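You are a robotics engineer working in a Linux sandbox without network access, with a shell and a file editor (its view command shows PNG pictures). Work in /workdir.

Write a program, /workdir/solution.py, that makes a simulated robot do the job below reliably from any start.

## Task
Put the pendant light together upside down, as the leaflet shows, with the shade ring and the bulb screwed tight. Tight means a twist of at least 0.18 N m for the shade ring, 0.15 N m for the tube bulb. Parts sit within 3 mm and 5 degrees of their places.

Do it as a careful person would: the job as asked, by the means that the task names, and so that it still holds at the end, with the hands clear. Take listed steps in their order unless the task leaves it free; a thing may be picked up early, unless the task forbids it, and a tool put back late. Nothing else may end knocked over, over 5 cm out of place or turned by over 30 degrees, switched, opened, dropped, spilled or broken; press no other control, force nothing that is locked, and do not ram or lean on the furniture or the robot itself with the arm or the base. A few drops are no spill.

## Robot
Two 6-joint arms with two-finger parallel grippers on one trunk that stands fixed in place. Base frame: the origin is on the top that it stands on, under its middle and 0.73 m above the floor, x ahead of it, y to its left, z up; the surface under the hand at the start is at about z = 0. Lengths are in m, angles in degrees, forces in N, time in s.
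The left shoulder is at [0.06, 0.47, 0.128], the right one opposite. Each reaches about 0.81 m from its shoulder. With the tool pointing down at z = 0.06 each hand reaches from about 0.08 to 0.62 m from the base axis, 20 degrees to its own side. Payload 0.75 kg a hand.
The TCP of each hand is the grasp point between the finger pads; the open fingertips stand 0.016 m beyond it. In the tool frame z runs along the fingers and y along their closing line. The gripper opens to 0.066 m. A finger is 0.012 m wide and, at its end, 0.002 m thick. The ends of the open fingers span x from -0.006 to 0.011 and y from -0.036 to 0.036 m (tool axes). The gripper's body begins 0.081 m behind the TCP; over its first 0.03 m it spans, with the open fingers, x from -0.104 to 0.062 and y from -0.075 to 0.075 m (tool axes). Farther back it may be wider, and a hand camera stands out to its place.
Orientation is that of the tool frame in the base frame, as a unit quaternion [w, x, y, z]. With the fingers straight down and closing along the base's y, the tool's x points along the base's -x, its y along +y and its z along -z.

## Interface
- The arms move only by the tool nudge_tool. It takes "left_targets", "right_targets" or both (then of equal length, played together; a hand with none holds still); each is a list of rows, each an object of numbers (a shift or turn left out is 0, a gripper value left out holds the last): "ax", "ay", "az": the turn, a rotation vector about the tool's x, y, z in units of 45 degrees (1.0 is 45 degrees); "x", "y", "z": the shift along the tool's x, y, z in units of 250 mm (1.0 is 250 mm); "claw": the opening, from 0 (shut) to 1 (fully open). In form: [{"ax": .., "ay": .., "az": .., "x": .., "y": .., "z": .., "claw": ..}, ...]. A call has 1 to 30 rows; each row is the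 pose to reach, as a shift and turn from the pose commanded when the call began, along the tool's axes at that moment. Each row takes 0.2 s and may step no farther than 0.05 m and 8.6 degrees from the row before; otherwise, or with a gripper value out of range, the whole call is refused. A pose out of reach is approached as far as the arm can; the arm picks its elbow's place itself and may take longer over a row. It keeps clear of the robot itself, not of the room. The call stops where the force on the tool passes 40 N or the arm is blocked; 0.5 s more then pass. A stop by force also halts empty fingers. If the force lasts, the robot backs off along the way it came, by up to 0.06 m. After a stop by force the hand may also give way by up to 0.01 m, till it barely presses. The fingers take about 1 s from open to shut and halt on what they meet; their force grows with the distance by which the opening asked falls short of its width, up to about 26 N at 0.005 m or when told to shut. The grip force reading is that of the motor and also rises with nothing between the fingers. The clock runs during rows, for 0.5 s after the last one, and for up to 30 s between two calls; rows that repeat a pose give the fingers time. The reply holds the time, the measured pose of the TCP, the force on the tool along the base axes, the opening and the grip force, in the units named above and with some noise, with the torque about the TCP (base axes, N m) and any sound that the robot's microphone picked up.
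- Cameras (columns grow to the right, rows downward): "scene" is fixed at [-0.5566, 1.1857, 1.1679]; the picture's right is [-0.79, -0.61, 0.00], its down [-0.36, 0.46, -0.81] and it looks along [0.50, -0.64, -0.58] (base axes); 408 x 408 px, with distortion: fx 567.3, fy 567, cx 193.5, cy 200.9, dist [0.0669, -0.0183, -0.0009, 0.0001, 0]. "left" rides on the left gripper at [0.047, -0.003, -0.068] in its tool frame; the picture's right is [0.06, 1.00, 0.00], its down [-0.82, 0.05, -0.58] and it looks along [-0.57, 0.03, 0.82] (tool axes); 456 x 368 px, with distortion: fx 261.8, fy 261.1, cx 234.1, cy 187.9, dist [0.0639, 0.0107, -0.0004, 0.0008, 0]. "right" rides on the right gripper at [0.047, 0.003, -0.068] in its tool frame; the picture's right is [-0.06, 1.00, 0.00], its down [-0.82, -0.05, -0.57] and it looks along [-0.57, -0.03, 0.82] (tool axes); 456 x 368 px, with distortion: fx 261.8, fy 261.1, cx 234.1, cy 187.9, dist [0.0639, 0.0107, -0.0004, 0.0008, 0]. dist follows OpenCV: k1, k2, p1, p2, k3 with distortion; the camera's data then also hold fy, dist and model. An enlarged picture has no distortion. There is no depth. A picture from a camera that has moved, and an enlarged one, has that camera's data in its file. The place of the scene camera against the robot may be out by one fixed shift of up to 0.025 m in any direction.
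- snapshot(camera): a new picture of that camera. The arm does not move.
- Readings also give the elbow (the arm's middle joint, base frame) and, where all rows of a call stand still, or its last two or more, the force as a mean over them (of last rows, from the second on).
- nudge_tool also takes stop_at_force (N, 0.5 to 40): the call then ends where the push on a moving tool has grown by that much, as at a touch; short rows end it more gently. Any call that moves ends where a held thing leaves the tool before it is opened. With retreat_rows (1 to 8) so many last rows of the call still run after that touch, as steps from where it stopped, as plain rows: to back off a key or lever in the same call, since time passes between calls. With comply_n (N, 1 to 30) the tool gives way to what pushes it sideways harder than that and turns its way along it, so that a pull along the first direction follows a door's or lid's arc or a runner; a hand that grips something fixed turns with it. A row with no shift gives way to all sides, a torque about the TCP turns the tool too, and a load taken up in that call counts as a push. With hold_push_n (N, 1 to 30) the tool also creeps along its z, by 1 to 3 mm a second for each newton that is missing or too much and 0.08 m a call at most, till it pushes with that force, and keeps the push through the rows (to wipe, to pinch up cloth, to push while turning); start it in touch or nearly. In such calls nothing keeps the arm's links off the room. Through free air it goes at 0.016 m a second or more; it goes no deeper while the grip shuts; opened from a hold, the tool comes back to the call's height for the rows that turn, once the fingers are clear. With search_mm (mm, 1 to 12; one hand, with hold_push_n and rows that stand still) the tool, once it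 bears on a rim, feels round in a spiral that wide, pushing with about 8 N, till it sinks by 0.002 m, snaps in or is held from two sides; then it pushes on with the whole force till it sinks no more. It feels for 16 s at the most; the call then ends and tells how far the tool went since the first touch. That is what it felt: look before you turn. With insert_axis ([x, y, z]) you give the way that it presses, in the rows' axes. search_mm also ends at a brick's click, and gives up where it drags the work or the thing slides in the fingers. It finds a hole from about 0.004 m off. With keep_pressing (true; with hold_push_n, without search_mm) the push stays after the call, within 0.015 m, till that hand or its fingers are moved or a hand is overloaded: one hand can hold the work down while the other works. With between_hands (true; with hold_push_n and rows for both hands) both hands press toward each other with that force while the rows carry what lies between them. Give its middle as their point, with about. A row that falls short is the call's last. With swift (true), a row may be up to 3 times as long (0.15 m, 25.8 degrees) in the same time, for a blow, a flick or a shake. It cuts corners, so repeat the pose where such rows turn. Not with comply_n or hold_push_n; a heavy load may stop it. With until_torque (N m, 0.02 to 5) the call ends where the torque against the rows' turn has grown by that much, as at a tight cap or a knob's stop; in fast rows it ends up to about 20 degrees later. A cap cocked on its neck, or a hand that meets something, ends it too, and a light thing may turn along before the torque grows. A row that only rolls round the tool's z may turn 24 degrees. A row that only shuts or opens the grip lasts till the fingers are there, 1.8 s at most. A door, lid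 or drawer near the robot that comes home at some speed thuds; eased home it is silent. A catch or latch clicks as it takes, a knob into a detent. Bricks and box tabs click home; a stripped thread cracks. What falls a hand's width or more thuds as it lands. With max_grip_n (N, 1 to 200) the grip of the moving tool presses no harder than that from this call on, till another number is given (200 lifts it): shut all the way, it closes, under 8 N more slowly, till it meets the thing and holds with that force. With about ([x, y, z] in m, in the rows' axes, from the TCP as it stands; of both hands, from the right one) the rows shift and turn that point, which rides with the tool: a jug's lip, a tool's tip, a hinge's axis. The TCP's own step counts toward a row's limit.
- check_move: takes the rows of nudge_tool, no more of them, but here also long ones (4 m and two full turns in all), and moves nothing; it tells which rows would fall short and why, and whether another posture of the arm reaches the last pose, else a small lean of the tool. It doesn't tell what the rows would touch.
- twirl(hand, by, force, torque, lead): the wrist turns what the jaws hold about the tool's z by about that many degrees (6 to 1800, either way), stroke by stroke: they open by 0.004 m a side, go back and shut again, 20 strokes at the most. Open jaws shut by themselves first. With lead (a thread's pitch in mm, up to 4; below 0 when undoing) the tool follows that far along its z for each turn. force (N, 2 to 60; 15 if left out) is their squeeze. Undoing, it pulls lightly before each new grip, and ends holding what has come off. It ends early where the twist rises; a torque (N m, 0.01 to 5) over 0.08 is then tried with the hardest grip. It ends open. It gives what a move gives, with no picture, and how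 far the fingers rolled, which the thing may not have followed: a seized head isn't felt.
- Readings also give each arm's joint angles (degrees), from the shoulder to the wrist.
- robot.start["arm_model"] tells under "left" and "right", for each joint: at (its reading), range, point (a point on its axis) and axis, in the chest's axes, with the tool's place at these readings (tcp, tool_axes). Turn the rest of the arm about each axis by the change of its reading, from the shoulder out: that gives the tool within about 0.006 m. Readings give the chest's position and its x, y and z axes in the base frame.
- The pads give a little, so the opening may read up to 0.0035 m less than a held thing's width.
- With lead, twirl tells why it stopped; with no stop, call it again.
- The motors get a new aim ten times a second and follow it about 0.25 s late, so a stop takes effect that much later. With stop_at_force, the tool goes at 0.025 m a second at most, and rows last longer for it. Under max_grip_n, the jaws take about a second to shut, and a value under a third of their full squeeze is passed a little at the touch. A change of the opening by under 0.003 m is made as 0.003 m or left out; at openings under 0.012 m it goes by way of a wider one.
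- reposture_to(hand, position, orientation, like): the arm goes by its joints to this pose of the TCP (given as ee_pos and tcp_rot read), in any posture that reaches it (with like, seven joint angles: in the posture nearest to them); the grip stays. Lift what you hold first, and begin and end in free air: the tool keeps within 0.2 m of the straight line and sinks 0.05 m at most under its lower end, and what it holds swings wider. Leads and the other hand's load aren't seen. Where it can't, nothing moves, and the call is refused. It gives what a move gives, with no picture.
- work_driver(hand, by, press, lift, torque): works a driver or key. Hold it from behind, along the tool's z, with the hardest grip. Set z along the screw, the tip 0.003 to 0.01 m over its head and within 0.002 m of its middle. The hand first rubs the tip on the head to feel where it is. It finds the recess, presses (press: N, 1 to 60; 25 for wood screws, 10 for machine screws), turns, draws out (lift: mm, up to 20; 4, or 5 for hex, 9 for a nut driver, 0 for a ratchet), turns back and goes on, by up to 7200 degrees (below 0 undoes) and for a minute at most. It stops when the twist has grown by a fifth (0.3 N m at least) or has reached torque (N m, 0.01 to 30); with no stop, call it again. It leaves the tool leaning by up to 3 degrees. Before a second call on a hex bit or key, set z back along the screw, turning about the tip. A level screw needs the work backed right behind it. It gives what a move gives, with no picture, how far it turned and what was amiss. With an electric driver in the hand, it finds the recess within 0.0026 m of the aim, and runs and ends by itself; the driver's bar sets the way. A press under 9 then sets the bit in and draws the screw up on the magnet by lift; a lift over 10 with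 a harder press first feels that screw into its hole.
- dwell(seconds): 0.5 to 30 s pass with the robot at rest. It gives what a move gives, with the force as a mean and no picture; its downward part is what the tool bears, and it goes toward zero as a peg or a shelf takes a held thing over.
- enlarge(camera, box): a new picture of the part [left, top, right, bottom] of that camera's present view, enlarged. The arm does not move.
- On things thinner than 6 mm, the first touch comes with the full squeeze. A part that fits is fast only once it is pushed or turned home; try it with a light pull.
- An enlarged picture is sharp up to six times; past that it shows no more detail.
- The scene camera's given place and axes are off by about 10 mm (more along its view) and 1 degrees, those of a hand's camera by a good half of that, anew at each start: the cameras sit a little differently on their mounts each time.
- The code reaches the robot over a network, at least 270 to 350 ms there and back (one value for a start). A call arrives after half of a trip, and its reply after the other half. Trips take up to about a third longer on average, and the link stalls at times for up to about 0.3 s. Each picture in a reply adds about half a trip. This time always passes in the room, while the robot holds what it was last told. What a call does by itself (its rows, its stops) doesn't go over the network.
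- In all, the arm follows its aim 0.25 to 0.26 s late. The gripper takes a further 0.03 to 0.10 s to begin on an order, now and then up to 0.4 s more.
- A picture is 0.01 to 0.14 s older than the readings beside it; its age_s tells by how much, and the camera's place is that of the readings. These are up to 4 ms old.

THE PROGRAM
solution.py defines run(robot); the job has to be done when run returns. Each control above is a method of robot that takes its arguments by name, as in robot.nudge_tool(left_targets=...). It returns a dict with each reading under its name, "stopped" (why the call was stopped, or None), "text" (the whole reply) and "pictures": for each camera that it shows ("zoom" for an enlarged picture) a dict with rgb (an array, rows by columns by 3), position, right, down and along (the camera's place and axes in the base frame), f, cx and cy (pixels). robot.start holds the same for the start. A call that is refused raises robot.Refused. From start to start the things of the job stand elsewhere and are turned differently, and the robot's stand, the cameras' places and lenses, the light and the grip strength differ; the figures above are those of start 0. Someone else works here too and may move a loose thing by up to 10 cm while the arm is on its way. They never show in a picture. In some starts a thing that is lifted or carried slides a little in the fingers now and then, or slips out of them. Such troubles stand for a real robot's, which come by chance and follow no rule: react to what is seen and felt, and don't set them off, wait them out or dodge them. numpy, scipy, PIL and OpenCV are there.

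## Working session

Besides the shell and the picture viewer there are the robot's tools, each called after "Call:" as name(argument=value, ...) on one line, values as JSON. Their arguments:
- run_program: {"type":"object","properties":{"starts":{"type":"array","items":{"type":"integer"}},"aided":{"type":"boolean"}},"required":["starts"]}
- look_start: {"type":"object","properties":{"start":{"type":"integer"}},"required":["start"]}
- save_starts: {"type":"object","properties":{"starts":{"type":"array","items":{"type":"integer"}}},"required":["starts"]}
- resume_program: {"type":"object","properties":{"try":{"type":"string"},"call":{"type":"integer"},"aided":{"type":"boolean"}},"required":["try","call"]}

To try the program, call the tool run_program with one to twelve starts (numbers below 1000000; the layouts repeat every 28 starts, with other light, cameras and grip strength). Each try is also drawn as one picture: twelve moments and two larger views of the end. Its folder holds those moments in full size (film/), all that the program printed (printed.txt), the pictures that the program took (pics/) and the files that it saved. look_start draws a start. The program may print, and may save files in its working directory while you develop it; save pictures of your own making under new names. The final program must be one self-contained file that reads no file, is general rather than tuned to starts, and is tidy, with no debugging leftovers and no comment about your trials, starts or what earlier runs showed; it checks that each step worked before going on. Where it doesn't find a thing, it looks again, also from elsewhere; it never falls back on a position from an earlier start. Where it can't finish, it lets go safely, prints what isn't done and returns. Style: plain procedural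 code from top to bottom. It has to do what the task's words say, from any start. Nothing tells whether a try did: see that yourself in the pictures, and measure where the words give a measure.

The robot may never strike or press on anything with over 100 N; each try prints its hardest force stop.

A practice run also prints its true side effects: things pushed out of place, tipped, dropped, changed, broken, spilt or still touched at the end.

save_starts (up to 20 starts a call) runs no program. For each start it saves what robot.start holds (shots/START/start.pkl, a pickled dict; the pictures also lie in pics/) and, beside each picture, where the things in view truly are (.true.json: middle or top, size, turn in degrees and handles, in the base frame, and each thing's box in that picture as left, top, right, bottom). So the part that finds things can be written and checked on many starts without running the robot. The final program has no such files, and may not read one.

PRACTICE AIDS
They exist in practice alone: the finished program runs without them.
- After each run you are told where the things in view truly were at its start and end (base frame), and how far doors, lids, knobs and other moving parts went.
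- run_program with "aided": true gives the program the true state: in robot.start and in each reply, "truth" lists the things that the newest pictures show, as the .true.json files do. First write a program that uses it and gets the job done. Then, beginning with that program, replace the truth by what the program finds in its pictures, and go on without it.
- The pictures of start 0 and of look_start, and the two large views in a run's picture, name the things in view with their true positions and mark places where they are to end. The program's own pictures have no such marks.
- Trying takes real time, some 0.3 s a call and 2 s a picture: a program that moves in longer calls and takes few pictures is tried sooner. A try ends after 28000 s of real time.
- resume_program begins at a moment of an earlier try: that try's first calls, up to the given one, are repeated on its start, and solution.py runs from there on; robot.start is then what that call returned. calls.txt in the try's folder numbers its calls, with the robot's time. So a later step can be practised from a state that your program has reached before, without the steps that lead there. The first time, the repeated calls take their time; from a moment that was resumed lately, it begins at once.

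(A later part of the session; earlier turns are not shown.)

```bash
cd /workdir && wc -l src/*.py; for s in 0 9; do echo == $s; grep -v "found\|claw left 0.0[24]5" runs/025_start$s/trace.txt | cut -c1-170; done
```

```text
  308 src/a_base.py
  300 src/b_vision.py
  111 src/c_find.py
  193 src/d_plan.py
  451 src/e_steps.py
 1363 total
== 0
 23   35   claw left 0.066 w 0.0659 tcp [  5.2 447.6 302.8] true [ 0  0 77] t0
 38   74 socket right s88 n67 [-0.  -0.6  0.8]
 38   74 PICK right collar True
 41   80   again collar s83 n91 [   5.1 -255.3   17.4] t0 true [   7 -254   18] t0
 43   82   again collar s80 n85 [   4.9 -255.2   17.7] t0 true [   7 -254   18] t0
 48   89   claw right 0 w 0.0512 tcp [   7.1 -253.8   26.8] true [   7 -253   18] t0
 51   92   hold collar s83 n83 [ 2.4 -0.1 16.2] lean 3.1 side -0.3 | [   4.9 -256.6   78.5] t3 true [   7 -255   81] t1
 52   92 STOP stopped in row 6 (right hand): the held thing left the tool; the commanded pose is now the measured one
 52   92 SOUND ['heard: thud']
 52   95 TROUBLE s83 n83 RuntimeError: stopped in row 6 (right hand): the held thing left the tool; the commanded pose is now the measured one ['run', 'fit_part', 'put_on
 53   97   claw right 0.066 w 0.0659 tcp [   7.3 -256.2  189.3] true [   7 -255   18] t0
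 57  102 sought collar [   5.6 -254.7   17.4] t0 true [   7 -255   18] t0
 59  107 socket right s94 n73 [-0.1 -0.8  1.1]
 59  107 PICK right collar True
 62  113   again collar s80 n89 [   5.3 -256.4   17.3] t0 true [   7 -255   18] t0
 64  115   again collar s82 n87 [   5.  -256.7   17.5] t0 true [   7 -255   18] t0
 67  120   claw right 0 w 0.0502 tcp [   6.8 -255.7   26.6] true [   7 -255   18] t0
 70  123   hold collar s85 n85 [ 1.6 -0.1 16.3] lean 2.7 side -0.4 | [   5.2 -255.6   78.8] t3 true [   8 -255   81] t0
 74  133   hold collar s77 n48 [ 2.9 -0.1 21.1] lean 0.0 side -0.2 | [  0.8   2.8 164.5] t3 true [  1   3 165] t3
 76  138   hold collar s94 n68 [ 2.7 -0.1 21.5] lean 0.4 side -0.1 | [  0.   -0.6 162.2] t0 true [  1   0 163] t0
 77  140   lower [  0.9   0.5 156.9] t0 true [  1   1 158] t0
 95  159   lowered [  0.1   0.5 119. ] t1 true [  0   1 120] t3 F [1.3, 2.1, 1.9]
 96  159   hold collar none [ 2.7 -0.1 21.5] lean 0.4 side -0.1 | [  0.1   0.5 119. ] t1 true [  0   1 120] t3
 97  160   claw right 0.066 w 0.0659 tcp [  1.6   3.1 134.1] true [  0   0 118] t0
101  165 SEAT collar s89 n43 [ -0.6  -0.9 117.9] t0 true [  0   0 118] t0
104  175 socket left s62 n37 [0.3 0.4 2.4]
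104  175 PICK left shade True
107  181   again shade s100 n57 [ 24.1 249.8  34.6] t0 true [ 22 250  34] t0
109  183   again shade s100 n57 [ 24.1 250.1  34.5] t0 true [ 22 250  34] t0
114  190   claw left 0 w 0.0038 tcp [  3.4 342.7  56.1] true [ 22 252  34] t0
117  193   hold shade s100 n23 [  2.9 -93.2  47. ] lean -0.2 side 0.5 | [ 24.4 253.   92.2] t0 true [ 23 253  93] t1
121  200   hold shade s100 n23 [  3.2 -92.8  46.7] lean -0.5 side -0.1 | [  3.5  -2.3 186.2] t0 true [  4  -2 186] t2
123  202   hold shade s100 n22 [  3.4 -92.5  46.4] lean -0.8 side -0.3 | [  0.2  -0.1 176.8] t1 true [  0   0 176] t2
124  204   lower [ -0.2  -0.3 169.2] t0 true [  0   0 169] t1
132  212   lowered [ -0.4   0.2 146.2] t0 true [  0   0 146] t1 F [4.2, -5.4, -0.1]
133  212   hold shade none [  3.4 -92.5  46.4] lean -0.8 side -0.3 | [ -0.4   0.2 146.2] t0 true [  0   0 146] t1
134  214   claw left 0.026 w 0.0259 tcp [ 34.9  86.6 170.2] true [  0   0 146] t0
137  218 SEAT shade s85 n71 [ -0.1  -0.6 143.7] t0 true [  0   0 146] t0
141  230 socket right s100 n48 [-0.5 -0.2  1.7]
141  230 PICK right washer True
144  236   again washer s87 n83 [  57.5 -141.    22.9] t0 true [  59 -140   22] t0
146  239   again washer s87 n93 [  57.3 -141.2   22.7] t0 true [  59 -140   22] t0
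151  247   again washer s82 n88 [  57.4 -141.    22.9] t0 true [  59 -140   22] t0
153  250   again washer s90 n82 [  57.2 -141.1   23. ] t0 true [  59 -140   22] t0
158  258   claw right 0 w 0.0512 tcp [  64.6 -143.1   28.7] true [  59 -140   22] t0
161  262   hold washer s96 n79 [ 1.2 -0.1 11.7] lean 28.4 side -0.2 | [  81.2 -147.9   81.1] t2 true [  82 -146   82] t1
165  268   hold washer s100 n82 [ 1.1 -0.1 11.6] lean 27.3 side -0.3 | [  4.6  -0.6 169. ] t1 true [  4   1 170] t2
167  270   hold washer s100 n82 [ 1.2 -0.1 11.6] lean 27.7 side -0.5 | [ -0.1   0.  160.1] t0 true [ -1   1 161] t3
168  277   lower [ -1.2   0.5 136.8] t2 true [ -1   1 138] t3
173  282   lowered [ -0.5   0.7 132.5] t1 true [  0   1 134] t3 F [0.3, 3.1, 5.3]
174  282   hold washer s100 n34 [ 0.4 -0.  13. ] lean 29.6 side -0.4 | [ -0.5   0.6 131. ] t2 true [  0   1 134] t3
175  284   claw right 0.066 w 0.0659 tcp [ -7.1   1.7 140.4] true [  0   1 129] t0
179  291 SEAT washer s100 n96 [ -0.6  -0.7 128.3] t0 true [  0   1 129] t0
182  295 socket right s88 n37 [-0.5 -1.7  2.4]
185  298 socket right s88 n37 [-1.  -1.7  2.5]
185  298 PICK right ring True
188  304   again ring s83 n90 [ 146.6 -267.6   22.1] t0 true [ 149 -265   19] t0
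190  306   again ring s84 n90 [ 146.5 -267.9   21.6] t0 true [ 149 -265   19] t0
193  311   claw right 0 w 0.0518 tcp [ 149.9 -263.8   30.4] true [ 150 -265   19] t0
196  315   hold ring s100 n102 [ 3.6 -0.2 18.8] lean 1.3 side -0.1 | [ 146.5 -266.3   78.5] t1 true [ 148 -265   79] t0
200  323   hold ring s98 n90 [ 3.6 -0.1 18.8] lean 1.4 side -0.2 | [  3.1   2.2 171.1] t0 true [  2   1 172] t1
202  325   hold ring s95 n85 [ 3.6 -0.2 18.7] lean 1.4 side -0.2 | [  0.6  -0.6 162.2] t0 true [ -1  -2 163] t1
203  326   lower [ -0.2  -0.5 158.1] t0 true [ -1  -2 159] t1
210  334   lowered [  0.8   1.  147.5] t2 true [  0   0 149] t0 F [3.7, 9.8, 5.8]
211  334   hold ring s95 n58 [ 3.5 -0.1 19. ] lean 3.7 side -0.8 | [  1.    1.1 147.3] t1 true [  0   0 148] t0
212  335   claw right 0.066 w 0.0656 tcp [ -4.   -2.5 157. ] true [  0   0 148] t0
226  357   claw right 0 w 0.0506 tcp [ -1.1  -0.7 156.3] true [  0   0 149] t0
231  369   claw right 0.063 w 0.0627 tcp [ -0.4  -0.2 155.7] true [  0   0 148] t0
237  379   claw right 0 w 0.0522 tcp [  0.4   0.5 152.3] true [  0   0 148] t0
242  390   claw right 0.063 w 0.0634 tcp [ -0.5   1.6 150.6] true [  0   0 146] t0
246  399   claw right 0 w 0.0509 tcp [ -0.    0.3 155.8] true [  0   0 146] t0
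251  410   claw right 0.063 w 0.0627 tcp [  1.    0.4 154. ] true [  0   0 144] t0
254  417   claw right 0 w 0.0522 tcp [ -0.2  -0.1 154.8] true [  0   0 144] t0
259  429   claw right 0.063 w 0.0634 tcp [ -0.4  -1.6 153.8] true [  0   0 142] t0
262  436   claw right 0 w 0.0509 tcp [  0.1   0.1 152.7] true [  0   0 142] t0
267  448   claw right 0.063 w 0.063 tcp [ -0.2   0.1 151.5] true [  0   0 139] t0
271  456   claw right 0 w 0.0522 tcp [  0.7   0.7 153.2] true [  0   0 139] t0
274  461 STOP stopped in row 8 (right hand): the torque grew by the amount asked; the commanded pose is now the measured one
275  465   tight True idle 0.09 twist 0.43 q6 60 true [  0   0 138] t0
276  466   claw right 0.063 w 0.0627 tcp [  3.5   1.4 151.5] true [  0   0 138] t0
281  472 SEAT ring s90 n64 [ -0.5  -0.6 136.3] t0 true [  0   0 138] t0
284  475 socket right s85 n51 [-0.  -1.1  1.5]
287  479 socket right s98 n65 [-1.8 -3.6  0.6]
287  479 PICK right bulb True
290  487   again bulb s100 n111 [ 132.3 -145.    32.1] t88 true [ 135 -143   33] t90
292  489   again bulb s98 n107 [ 132.  -145.5   31.5] t88 true [ 135 -143   33] t90
298  498   claw right 0 w 0.0406 tcp [ 123.5 -145.7   29.9] true [ 135 -143   33] t90
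301  502   hold bulb none [40.3 -0.4 51.8] lean -36.4 side 0.3 | [  89.5 -157.7   91.2] t87 true [  90 -160   93] t90
305  511   hold bulb none [40.3 -0.4 51.8] lean -36.4 side 0.3 | [  4.    0.8 225.9] t1 true [  3  -2 227] t3
307  513   hold bulb none [40.3 -0.4 51.8] lean -36.4 side 0.3 | [  0.8   0.5 215.5] t0 true [ -1  -2 216] t3
308  514   lower [ -0.    0.1 207. ] t0 true [ -1  -2 208] t3
316  523   lowered [  1.2   2.3 185.7] t2 true [  0   0 187] t0 F [0.7, 1.8, 5.6]
317  523   hold bulb none [40.3 -0.4 51.8] lean -36.4 side 0.3 | [  1.2   2.3 185.7] t2 true [  0   0 187] t0
318  525   claw right 0.062 w 0.0614 tcp [  1.4   1.9 192.5] true [  0   0 187] t0
324  536   claw right 0 w 0.0416 tcp [  1.9   3.2 203.2] true [  0   0 187] t0
329  548   claw right 0.056 w 0.0554 tcp [  2.4   3.2 199.9] true [  0   0 184] t0
337  560   claw right 0 w 0.0406 tcp [  0.5   2.6 204.6] true [  0   0 184] t0
342  572   claw right 0.056 w 0.0557 tcp [  1.3   1.1 202.1] true [  0   0 180] t0
344  578   claw right 0 w 0.0416 tcp [  1.8   2.9 203.4] true [  0   0 180] t0
349  589   claw right 0.056 w 0.0554 tcp [  1.5   3.1 200.9] true [  0   0 177] t0
357  602   claw right 0 w 0.0406 tcp [  1.6   2.7 202.7] true [  0   0 177] t0
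359  605 STOP stopped in row 8 (right hand): the torque grew by the amount asked; the commanded pose is now the measured one
361  609   tight True idle 0.09 twist 0.48 q6 -19 true [  0   0 176] t0
362  611   claw right 0.056 w 0.056 tcp [  1.5   1.  201.6] true [  0   0 176] t0
== 9
 23   34   claw left 0.066 w 0.066 tcp [-73.4 460.4 302.7] true [ 0  0 77] t0
 52   92 sought bulb [  65.2 -411.4   27.1] t87 true [  62 -413   22] t90
 54   98 socket right s96 n74 [0.1 0.2 4.1]
 54   98 PICK right collar True
 57  102   again collar s93 n107 [ 148.6 -132.5   21.6] t0 true [ 146 -135   18] t0
 59  104   again collar s88 n96 [ 148.7 -132.6   21.7] t0 true [ 146 -135   18] t0
 64  112   claw right 0 w 0.0507 tcp [ 146.4 -127.4   26.6] true [ 141 -132   18] t0
 67  115   hold collar s84 n79 [ 3.2 -0.3 16.1] lean 1.1 side -0.1 | [ 147.1 -132.1   78.1] t1 true [ 144 -134   80] t1
 71  123   hold collar s98 n51 [ 3.6 -0.2 15.5] lean 0.3 side 0.1 | [  4.4   0.3 164.5] t1 true [  4   1 165] t1
 73  127   hold collar s100 n48 [ 3.9 -0.1 22.2] lean 0.4 side -0.1 | [  0.1   0.7 158.9] t0 true [ -1   1 159] t0
 74  129   lower [  1.2   0.2 157.5] t0 true [  0   1 158] t0
 87  142   lowered [  0.7  -1.1 118.1] t0 true [  0   0 119] t0 F [5.5, 8.1, 1.4]
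 88  142   hold collar none [ 3.9 -0.1 22.2] lean 0.4 side -0.1 | [  0.7  -1.1 118.1] t0 true [  0   0 119] t0
 89  143   claw right 0.066 w 0.066 tcp [  2.8   2.2 134.6] true [  0  -1 118] t0
 93  148 SEAT collar s86 n39 [  0.   -1.1 116.5] t0 true [  0  -1 118] t0
 96  157 socket left s78 n43 [-1.4  1.1  1.6]
 96  157 PICK left shade True
 99  162   again shade s100 n55 [-73.7 215.3  33.1] t0 true [-70 217  34] t0
101  164   again shade s100 n55 [-74.1 215.4  33.1] t0 true [-70 217  34] t0
105  170   claw left 0 w 0.0024 tcp [-70.  307.4  56.9] true [-70 218  34] t0
107  172 STOP stopped in row 3 (left hand): the held thing left the tool; the commanded pose is now the measured one
107  173 TROUBLE s100 n55 RuntimeError: stopped in row 3 (left hand): the held thing left the tool; the commanded pose is now the measured one ['run', 'fit_part', 'pick_u
115  190   claw left 0.026 w 0.0258 tcp [-111.2  151.4   54.1] true [-73 217  41] t8
117  194 laid [-37.8 203.3  33.5] t0 true [-68 215  34] t0
118  195   claw left 0.066 w 0.066 tcp [-109.3  153.5  186.7] true [-68 215  34] t0
121  204 socket left s74 n41 [-1.1  1.5  1.7]
121  204 PICK left shade True
124  210 TROUBLE none RuntimeError: the shade is no longer there ['run', 'fit_part', 'pick_up', 'look_again']
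125  212   claw left 0.066 w 0.066 tcp [-48.7 296.6 114.7] true [-68 215  34] t0
131  221 sought shade [-72.3 217.   31.6] t0 true [-68 215  34] t0
134  228 socket left s74 n40 [-1.1  1.1  1.3]
134  228 PICK left shade True
137  234   again shade s100 n54 [-72.1 213.   33. ] t0 true [-68 215  34] t0
139  235   again shade s100 n55 [-72.  212.9  33. ] t0 true [-68 215  34] t0
145  244   claw left 0 w 0.0041 tcp [-67.8 306.9  56.3] true [-68 217  34] t0
148  248   hold shade s100 n26 [ -0.1 -92.5  48.1] lean -0.5 side -0.4 | [-68.1 212.8  89.5] t1 true [-66 216  91] t2
152  254   hold shade s100 n26 [  0.1 -92.   47.7] lean -1.1 side -1.0 | [  2.3  -1.7 184.8] t1 true [  2  -1 186] t2
154  256   hold shade s100 n26 [  0.2 -91.9  47.6] lean -1.1 side -1.2 | [  0.3   0.9 178.4] t0 true [ -1   1 178] t2
155  257   lower [  0.2  -0.2 173.7] t0 true [ -1   0 174] t2
162  264   lowered [ -0.4   0.4 146.8] t0 true [ -1   1 147] t2 F [2.9, -4.9, -0.8]
163  264   hold shade none [  0.2 -91.9  47.6] lean -1.1 side -1.2 | [ -0.4   0.4 146.8] t0 true [ -1   1 147] t2
164  266   claw left 0.026 w 0.0258 tcp [ -2.   92.9 172.4] true [ -1   1 146] t0
167  270 SEAT shade s76 n64 [  1.2  -0.1 143.7] t0 true [ -1   1 146] t0
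171  281 socket right s100 n48 [ 0.8 -1.7  3.9]
171  281 PICK right washer True
175  293   again washer s91 n88 [  63.7 -139.4   26.4] t0 true [  60 -140   22] t0
177  295   again washer s93 n93 [  63.6 -139.8   26.2] t0 true [  60 -140   22] t0
181  301   claw right 0 w 0.0527 tcp [  66.8 -141.6   30.2] true [  60 -141   22] t0
184  304   hold washer s97 n103 [ 2.6 -0.1 11.2] lean 14.3 side -0.1 | [  72.2 -144.9   83.9] t1 true [  70 -147   84] t0
189  316   hold washer s100 n105 [ 2.6 -0.1 11.3] lean 14.3 side -0.3 | [  2.7   1.9 163.5] t0 true [  2   1 162] t1
191  318   hold washer s100 n108 [ 2.6 -0.1 11.3] lean 13.9 side -0.6 | [ -0.2  -0.2 155.4] t0 true [ -1  -1 156] t2
192  320   lower [  1.5  -0.9 150.2] t0 true [  1  -2 150] t2
209  337   lowered [  0.5  -0.3 134.6] t1 true [  0  -1 134] t1 F [1.7, 3.4, 7.2]
210  337   hold washer s100 n54 [ 2.1 -0.1 12.5] lean 13.8 side -0.6 | [  0.4  -0.4 133.3] t1 true [  0  -1 134] t1
211  338   claw right 0.066 w 0.0656 tcp [ -5.1  -2.6 143. ] true [  1  -1 129] t0
215  346 SEAT washer s100 n96 [  0.3   0.3 127.1] t0 true [  1  -1 129] t0
218  350 socket right s71 n33 [ 0.  -0.2  5.1]
221  355 socket right s77 n35 [0.8 0.  4.6]
221  355 PICK right ring True
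224  360   again ring s70 n79 [-100.8 -228.2   24.1] t0 true [-105 -226   19] t0
226  362   again ring s82 n89 [-101.  -228.1   23.8] t0 true [-105 -226   19] t0
229  367   claw right 0 w 0.0517 tcp [ -99.4 -229.3   29.8] true [-105 -226   19] t0
232  371   hold ring s97 n94 [ 2.6 -0.1 18.6] lean 1.0 side -0.3 | [-100.5 -228.4   78.3] t1 true [-103 -226   79] t0
236  380   hold ring s93 n76 [ 2.6 -0.1 18.6] lean 1.3 side -0.4 | [  0.    0.7 169. ] t0 true [ -2   1 168] t1
238  382   hold ring s90 n72 [ 2.6 -0.1 18.6] lean 1.4 side -0.4 | [ -0.6   0.1 164.8] t0 true [ -1   0 165] t1
239  384   lower [  0.5   0.2 156.8] t0 true [  0   0 157] t1
246  391   lowered [  1.3  -1.2 148.7] t1 true [  0   0 149] t0 F [1.5, 4.3, 4.6]
247  391   hold ring s73 n51 [ 1.9  0.2 19.8] lean 4.5 side -0.8 | [  1.1  -1.4 147.6] t2 true [  0   0 149] t0
248  392   claw right 0.066 w 0.0656 tcp [ -1.6  -1.4 158.3] true [  0   0 148] t0
255  406   claw right 0 w 0.0513 tcp [ -0.4  -1.8 154.4] true [  0   0 148] t0
260  418   claw right 0.063 w 0.0632 tcp [  0.8  -1.4 152.4] true [  0   0 146] t0
269  431   claw right 0 w 0.052 tcp [ -0.1  -0.6 154.4] true [  0   0 146] t0
274  443   claw right 0.063 w 0.0626 tcp [  0.   -0.4 153.1] true [  0   0 144] t0
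281  454   claw right 0 w 0.051 tcp [  1.1  -0.2 150.4] true [  0   0 144] t0
286  466   claw right 0.063 w 0.0629 tcp [ -0.4   0.6 148.2] true [  0   0 142] t0
292  477   claw right 0 w 0.0524 tcp [ -0.8  -0.9 155.5] true [  0   0 142] t0
297  490   claw right 0.063 w 0.0632 tcp [ -0.3  -2.6 154.1] true [  0   0 140] t0
302  498   claw right 0 w 0.0507 tcp [ -0.1  -1.1 156. ] true [  0   0 140] t0
306  508 STOP stopped in row 5 (right hand): the torque grew by the amount asked; the commanded pose is now the measured one
308  511   tight True idle 0.11 twist 0.50 q6 106 true [  0   0 138] t0
309  512   claw right 0.063 w 0.0626 tcp [  0.5  -0.8 154.5] true [  0   0 138] t0
314  519 SEAT ring s97 n69 [ -0.1  -1.2 136.1] t0 true [  0   0 138] t0
317  522 socket right s78 n48 [ 0.1 -0.3  4.8]
320  526 socket right s97 n69 [-0.7 -4.2  4. ]
320  526 PICK right bulb True
323  534   again bulb s100 n113 [  67.3 -414.    23.5] t88 true [  62 -413   22] t90
325  536   again bulb s99 n107 [  67.4 -414.2   23.2] t89 true [  62 -413   22] t90
329  542   claw right 0 w 0.0411 tcp [  59.7 -417.5   19.6] true [  62 -413   21] t90
332  546   hold bulb none [46.3 -0.2 47.3] lean -45.1 side -0.0 | [  39.5 -434.2   74.1] t89 true [  33 -437   77] t90
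332  546 TROUBLE none RuntimeError: the bulb is not seen in the fingers ['run', 'fit_part', 'pick_up']
339  559   claw right 0.062 w 0.0622 tcp [ -13.  -377.3   19.1] true [ -15 -368   21] t90
341  563 laid [ -12.8 -371.7   21.5] t90 true [ -15 -368   21] t90
342  564   claw right 0.066 w 0.066 tcp [ -23.4 -426.4  193.1] true [ -15 -368   21] t90
345  570 socket right s83 n51 [-0.1 -0.3  4.8]
348  574 socket right s97 n70 [-0.5 -4.2  4.4]
348  574 PICK right bulb True
351  582   again bulb s100 n126 [  -8.4 -370.5   22.7] t89 true [ -15 -368   21] t90
353  584   again bulb s100 n113 [  -8.4 -370.6   22.2] t89 true [ -15 -368   21] t90
358  590   claw right 0 w 0.0401 tcp [  -9.5 -377.7   17.4] true [ -14 -368   21] t90
361  594   hold bulb none [47.8  0.  49.7] lean -43.5 side -0.1 | [ -14.8 -400.5   74.8] t88 true [ -22 -405   79] t90
366  604   hold bulb none [47.8  0.  49.7] lean -43.5 side -0.1 | [  0.   -0.2 222.3] t0 true [  0  -1 224] t5
368  606   hold bulb none [47.8  0.  49.7] lean -43.5 side -0.1 | [  0.7   2.2 219.4] t1 true [  1   1 220] t4
369  608   lower [  0.7   0.8 211. ] t0 true [  0   0 212] t5
384  623   lowered [  2.5   2.4 186.4] t1 true [  1   1 188] t1 F [-1.8, -3.0, 3.8]
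385  623   hold bulb none [47.8  0.  49.7] lean -43.5 side -0.1 | [  2.5   2.4 186.4] t1 true [  1   0 188] t1
386  624   claw right 0.062 w 0.0626 tcp [  1.7   1.7 197.4] true [  0   0 187] t0
388  628 TROUBLE none RuntimeError: the right hand can't reach the place ['run', 'fit_part', 'screw', 'move']
389  629   claw right 0.066 w 0.066 tcp [-33.7 -68.5 202.1] true [  0   0 187] t0
395  635 TROUBLE none RuntimeError: the socket is not in sight ['run', 'fit_part', 'sight_socket']
396  636   claw right 0.066 w 0.066 tcp [-14.1 -23.8 199.2] true [  0   0 187] t0
```

```bash
cd /workdir && grep -v "found\|claw left 0.0[24]5" runs/025_start12/trace.txt | cut -c1-170 | tail -42; echo; tail -8 runs/025_start2/trace.txt | cut -c1-170; python3 dev/ev.py 4 1.1 025_start0 287 292 301 305 317 025_start9 320 332 361 366 385 317 247
```

```text
123  208   hold shade s94 n35 [  5.1 -92.7  47.8] lean -0.2 side -0.0 | [-36.1 222.9  92.9] t0 true [-34 224  94] t0
127  215   hold shade s97 n36 [  5.1 -92.7  47.9] lean -0.3 side -0.1 | [  3.5   0.3 185.3] t0 true [  4   0 186] t1
129  217   hold shade s97 n36 [  5.  -92.8  48. ] lean -0.3 side 0.0 | [  4.2  -3.  181.3] t1 true [  4  -3 182] t2
130  219   lower [  1.2  -1.  166.5] t1 true [  0   0 168] t1
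139  228   lowered [  1.4  -1.8 146.9] t0 true [  0  -1 148] t1 F [2.6, -3.5, -1.2]
140  228   hold shade s95 n21 [  5.3 -92.9  47.5] lean -0.4 side 0.3 | [  1.1  -1.6 147.4] t1 true [  0  -1 148] t1
141  230   claw left 0.026 w 0.0256 tcp [ 51.3  76.  172.9] true [  0  -1 146] t0
144  234 SEAT shade s71 n53 [  0.4  -1.1 145.1] t0 true [  0  -1 146] t0
148  245 socket right s100 n48 [-0.7  0.6  2.1]
148  245 PICK right washer True
152  256   again washer s88 n85 [  60.5 -139.8   24.9] t0 true [  60 -140   22] t0
154  258   again washer s91 n88 [  60.3 -139.5   24.5] t0 true [  60 -140   22] t0
158  265   claw right 0 w 0.0528 tcp [  65.8 -142.1   30.7] true [  60 -140   22] t0
161  268   hold washer s99 n107 [ 1.5 -0.  10.8] lean 14.4 side 0.1 | [  71.2 -147.    83.4] t1 true [  70 -148   83] t0
166  281   hold washer s100 n106 [ 1.5 -0.  10.8] lean 14.3 side 0.2 | [  0.4   0.3 163. ] t1 true [ -1   1 162] t1
168  282   hold washer s100 n115 [ 1.4 -0.  10.8] lean 14.1 side 0.2 | [ -1.   -0.2 159.9] t0 true [ -2   1 160] t1
169  284   lower [ -0.9   0.1 152.2] t0 true [ -2   1 152] t1
182  298   lowered [  0.8  -0.6 134.1] t1 true [ -1   0 134] t0 F [2.6, 5.7, 6.4]
183  298   hold washer s100 n52 [ 0.9 -0.1 12.1] lean 14.4 side 0.1 | [  0.7  -0.7 132.8] t1 true [ -1   0 134] t0
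184  300   claw right 0.066 w 0.0656 tcp [ -3.7  -1.7 142.4] true [ -1   0 129] t0
188  308 SEAT washer s95 n93 [  0.1  -0.7 128. ] t0 true [ -1   0 129] t0
192  318 socket left s79 n35 [0.1 1.  3.7]
196  329 socket right s84 n33 [ 0.6 -0.1  2.6]
196  329 PICK right ring True
199  335   again ring s68 n72 [ -24.  -302.2   22.2] t0 true [ -25 -302   19] t0
201  337   again ring s73 n79 [ -23.8 -301.9   22.2] t0 true [ -25 -302   19] t0
207  346   claw right 0 w 0.0518 tcp [ -25.4 -302.2   30.5] true [ -26 -301   19] t0
210  349   hold ring s100 n101 [ 4.9  0.  17.5] lean -14.2 side -0.2 | [ -31.2 -310.3   79.7] t1 true [ -31 -310   79] t0
214  356   hold ring s97 n85 [ 4.6 -0.1 17.4] lean -14.3 side -0.2 | [ -1.   -1.1 168.7] t0 true [  0   0 167] t0
216  358   hold ring s97 n83 [ 4.6 -0.1 17.4] lean -14.3 side -0.1 | [ -1.1   0.5 163. ] t0 true [  0   2 161] t0
217  360   lower [ -1.2  -0.4 156.4] t0 true [  0   1 156] t1
237  381   lowered [ -0.3  -0.4 149.2] t1 true [  0   1 149] t0 F [-2.0, -1.7, 13.0]
238  381   hold ring s97 n82 [ 3.5  0.1 17.3] lean -15.3 side -0.3 | [  0.    0.6 149.5] t0 true [  0   1 149] t1
239  383   claw right 0.066 w 0.0656 tcp [  2.1  -0.3 150.7] true [  0   0 148] t0
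259  438   claw left 0 w 0.0518 tcp [ -0.5   0.6 149.6] true [  0   0 149] t0
380  565 STOP stopped in row 2 (left hand): the held thing left the tool; the commanded pose is now the measured one
380  567 TROUBLE s97 n82 RuntimeError: stopped in row 2 (left hand): the held thing left the tool; the commanded pose is now the measured one ['run', 'fit_part', 'screw',
381  569   claw left 0.066 w 0.0656 tcp [-165.2   -4.9  103.6] true [-70   4  97] t79
391  584 TROUBLE none RuntimeError: the socket is not in sight ['run', 'fit_part', 'sight_socket']
392  586   claw left 0.066 w 0.0659 tcp [ 16.9 -28.7 190.6] true [  0   0 158] t0
402  596 TROUBLE none RuntimeError: the socket is not in sight ['run', 'fit_part', 'sight_socket']
403  598   claw left 0.066 w 0.0659 tcp [ 15.7 -29.  199.1] true [  0   0 158] t0

 89  137 SEAT collar s96 n48 [ -0.6   0.  117.8] t0 true [  1   1 118] t0
 89  137 PICK right bulb False
 92  143   again bulb none [-171.1  -83.4   28.3] t74 true [-171  -84   26] t74
 96  150   again bulb s98 n83 [-171.   -83.3   27.7] t74 true [-171  -84   26] t74
 98  151   again bulb s100 n85 [-171.1  -83.3   27.5] t74 true [-171  -84   26] t74
105  160   claw right 0 w 0.0406 tcp [-169.1  -85.9   29.1] true [-172  -85   26] t74
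108  164   hold bulb s91 n53 [-57.2  -0.7  21.9] lean 70.9 side 0.7 | [-173.5  -81.6   88.3] t75 true [-172  -84   89] t75
108  164 TROUBLE s91 n53 RuntimeError: there is no free place for the bulb ['run', 'fit_part', 'make_room', 'move_aside', 'lay_down']
```

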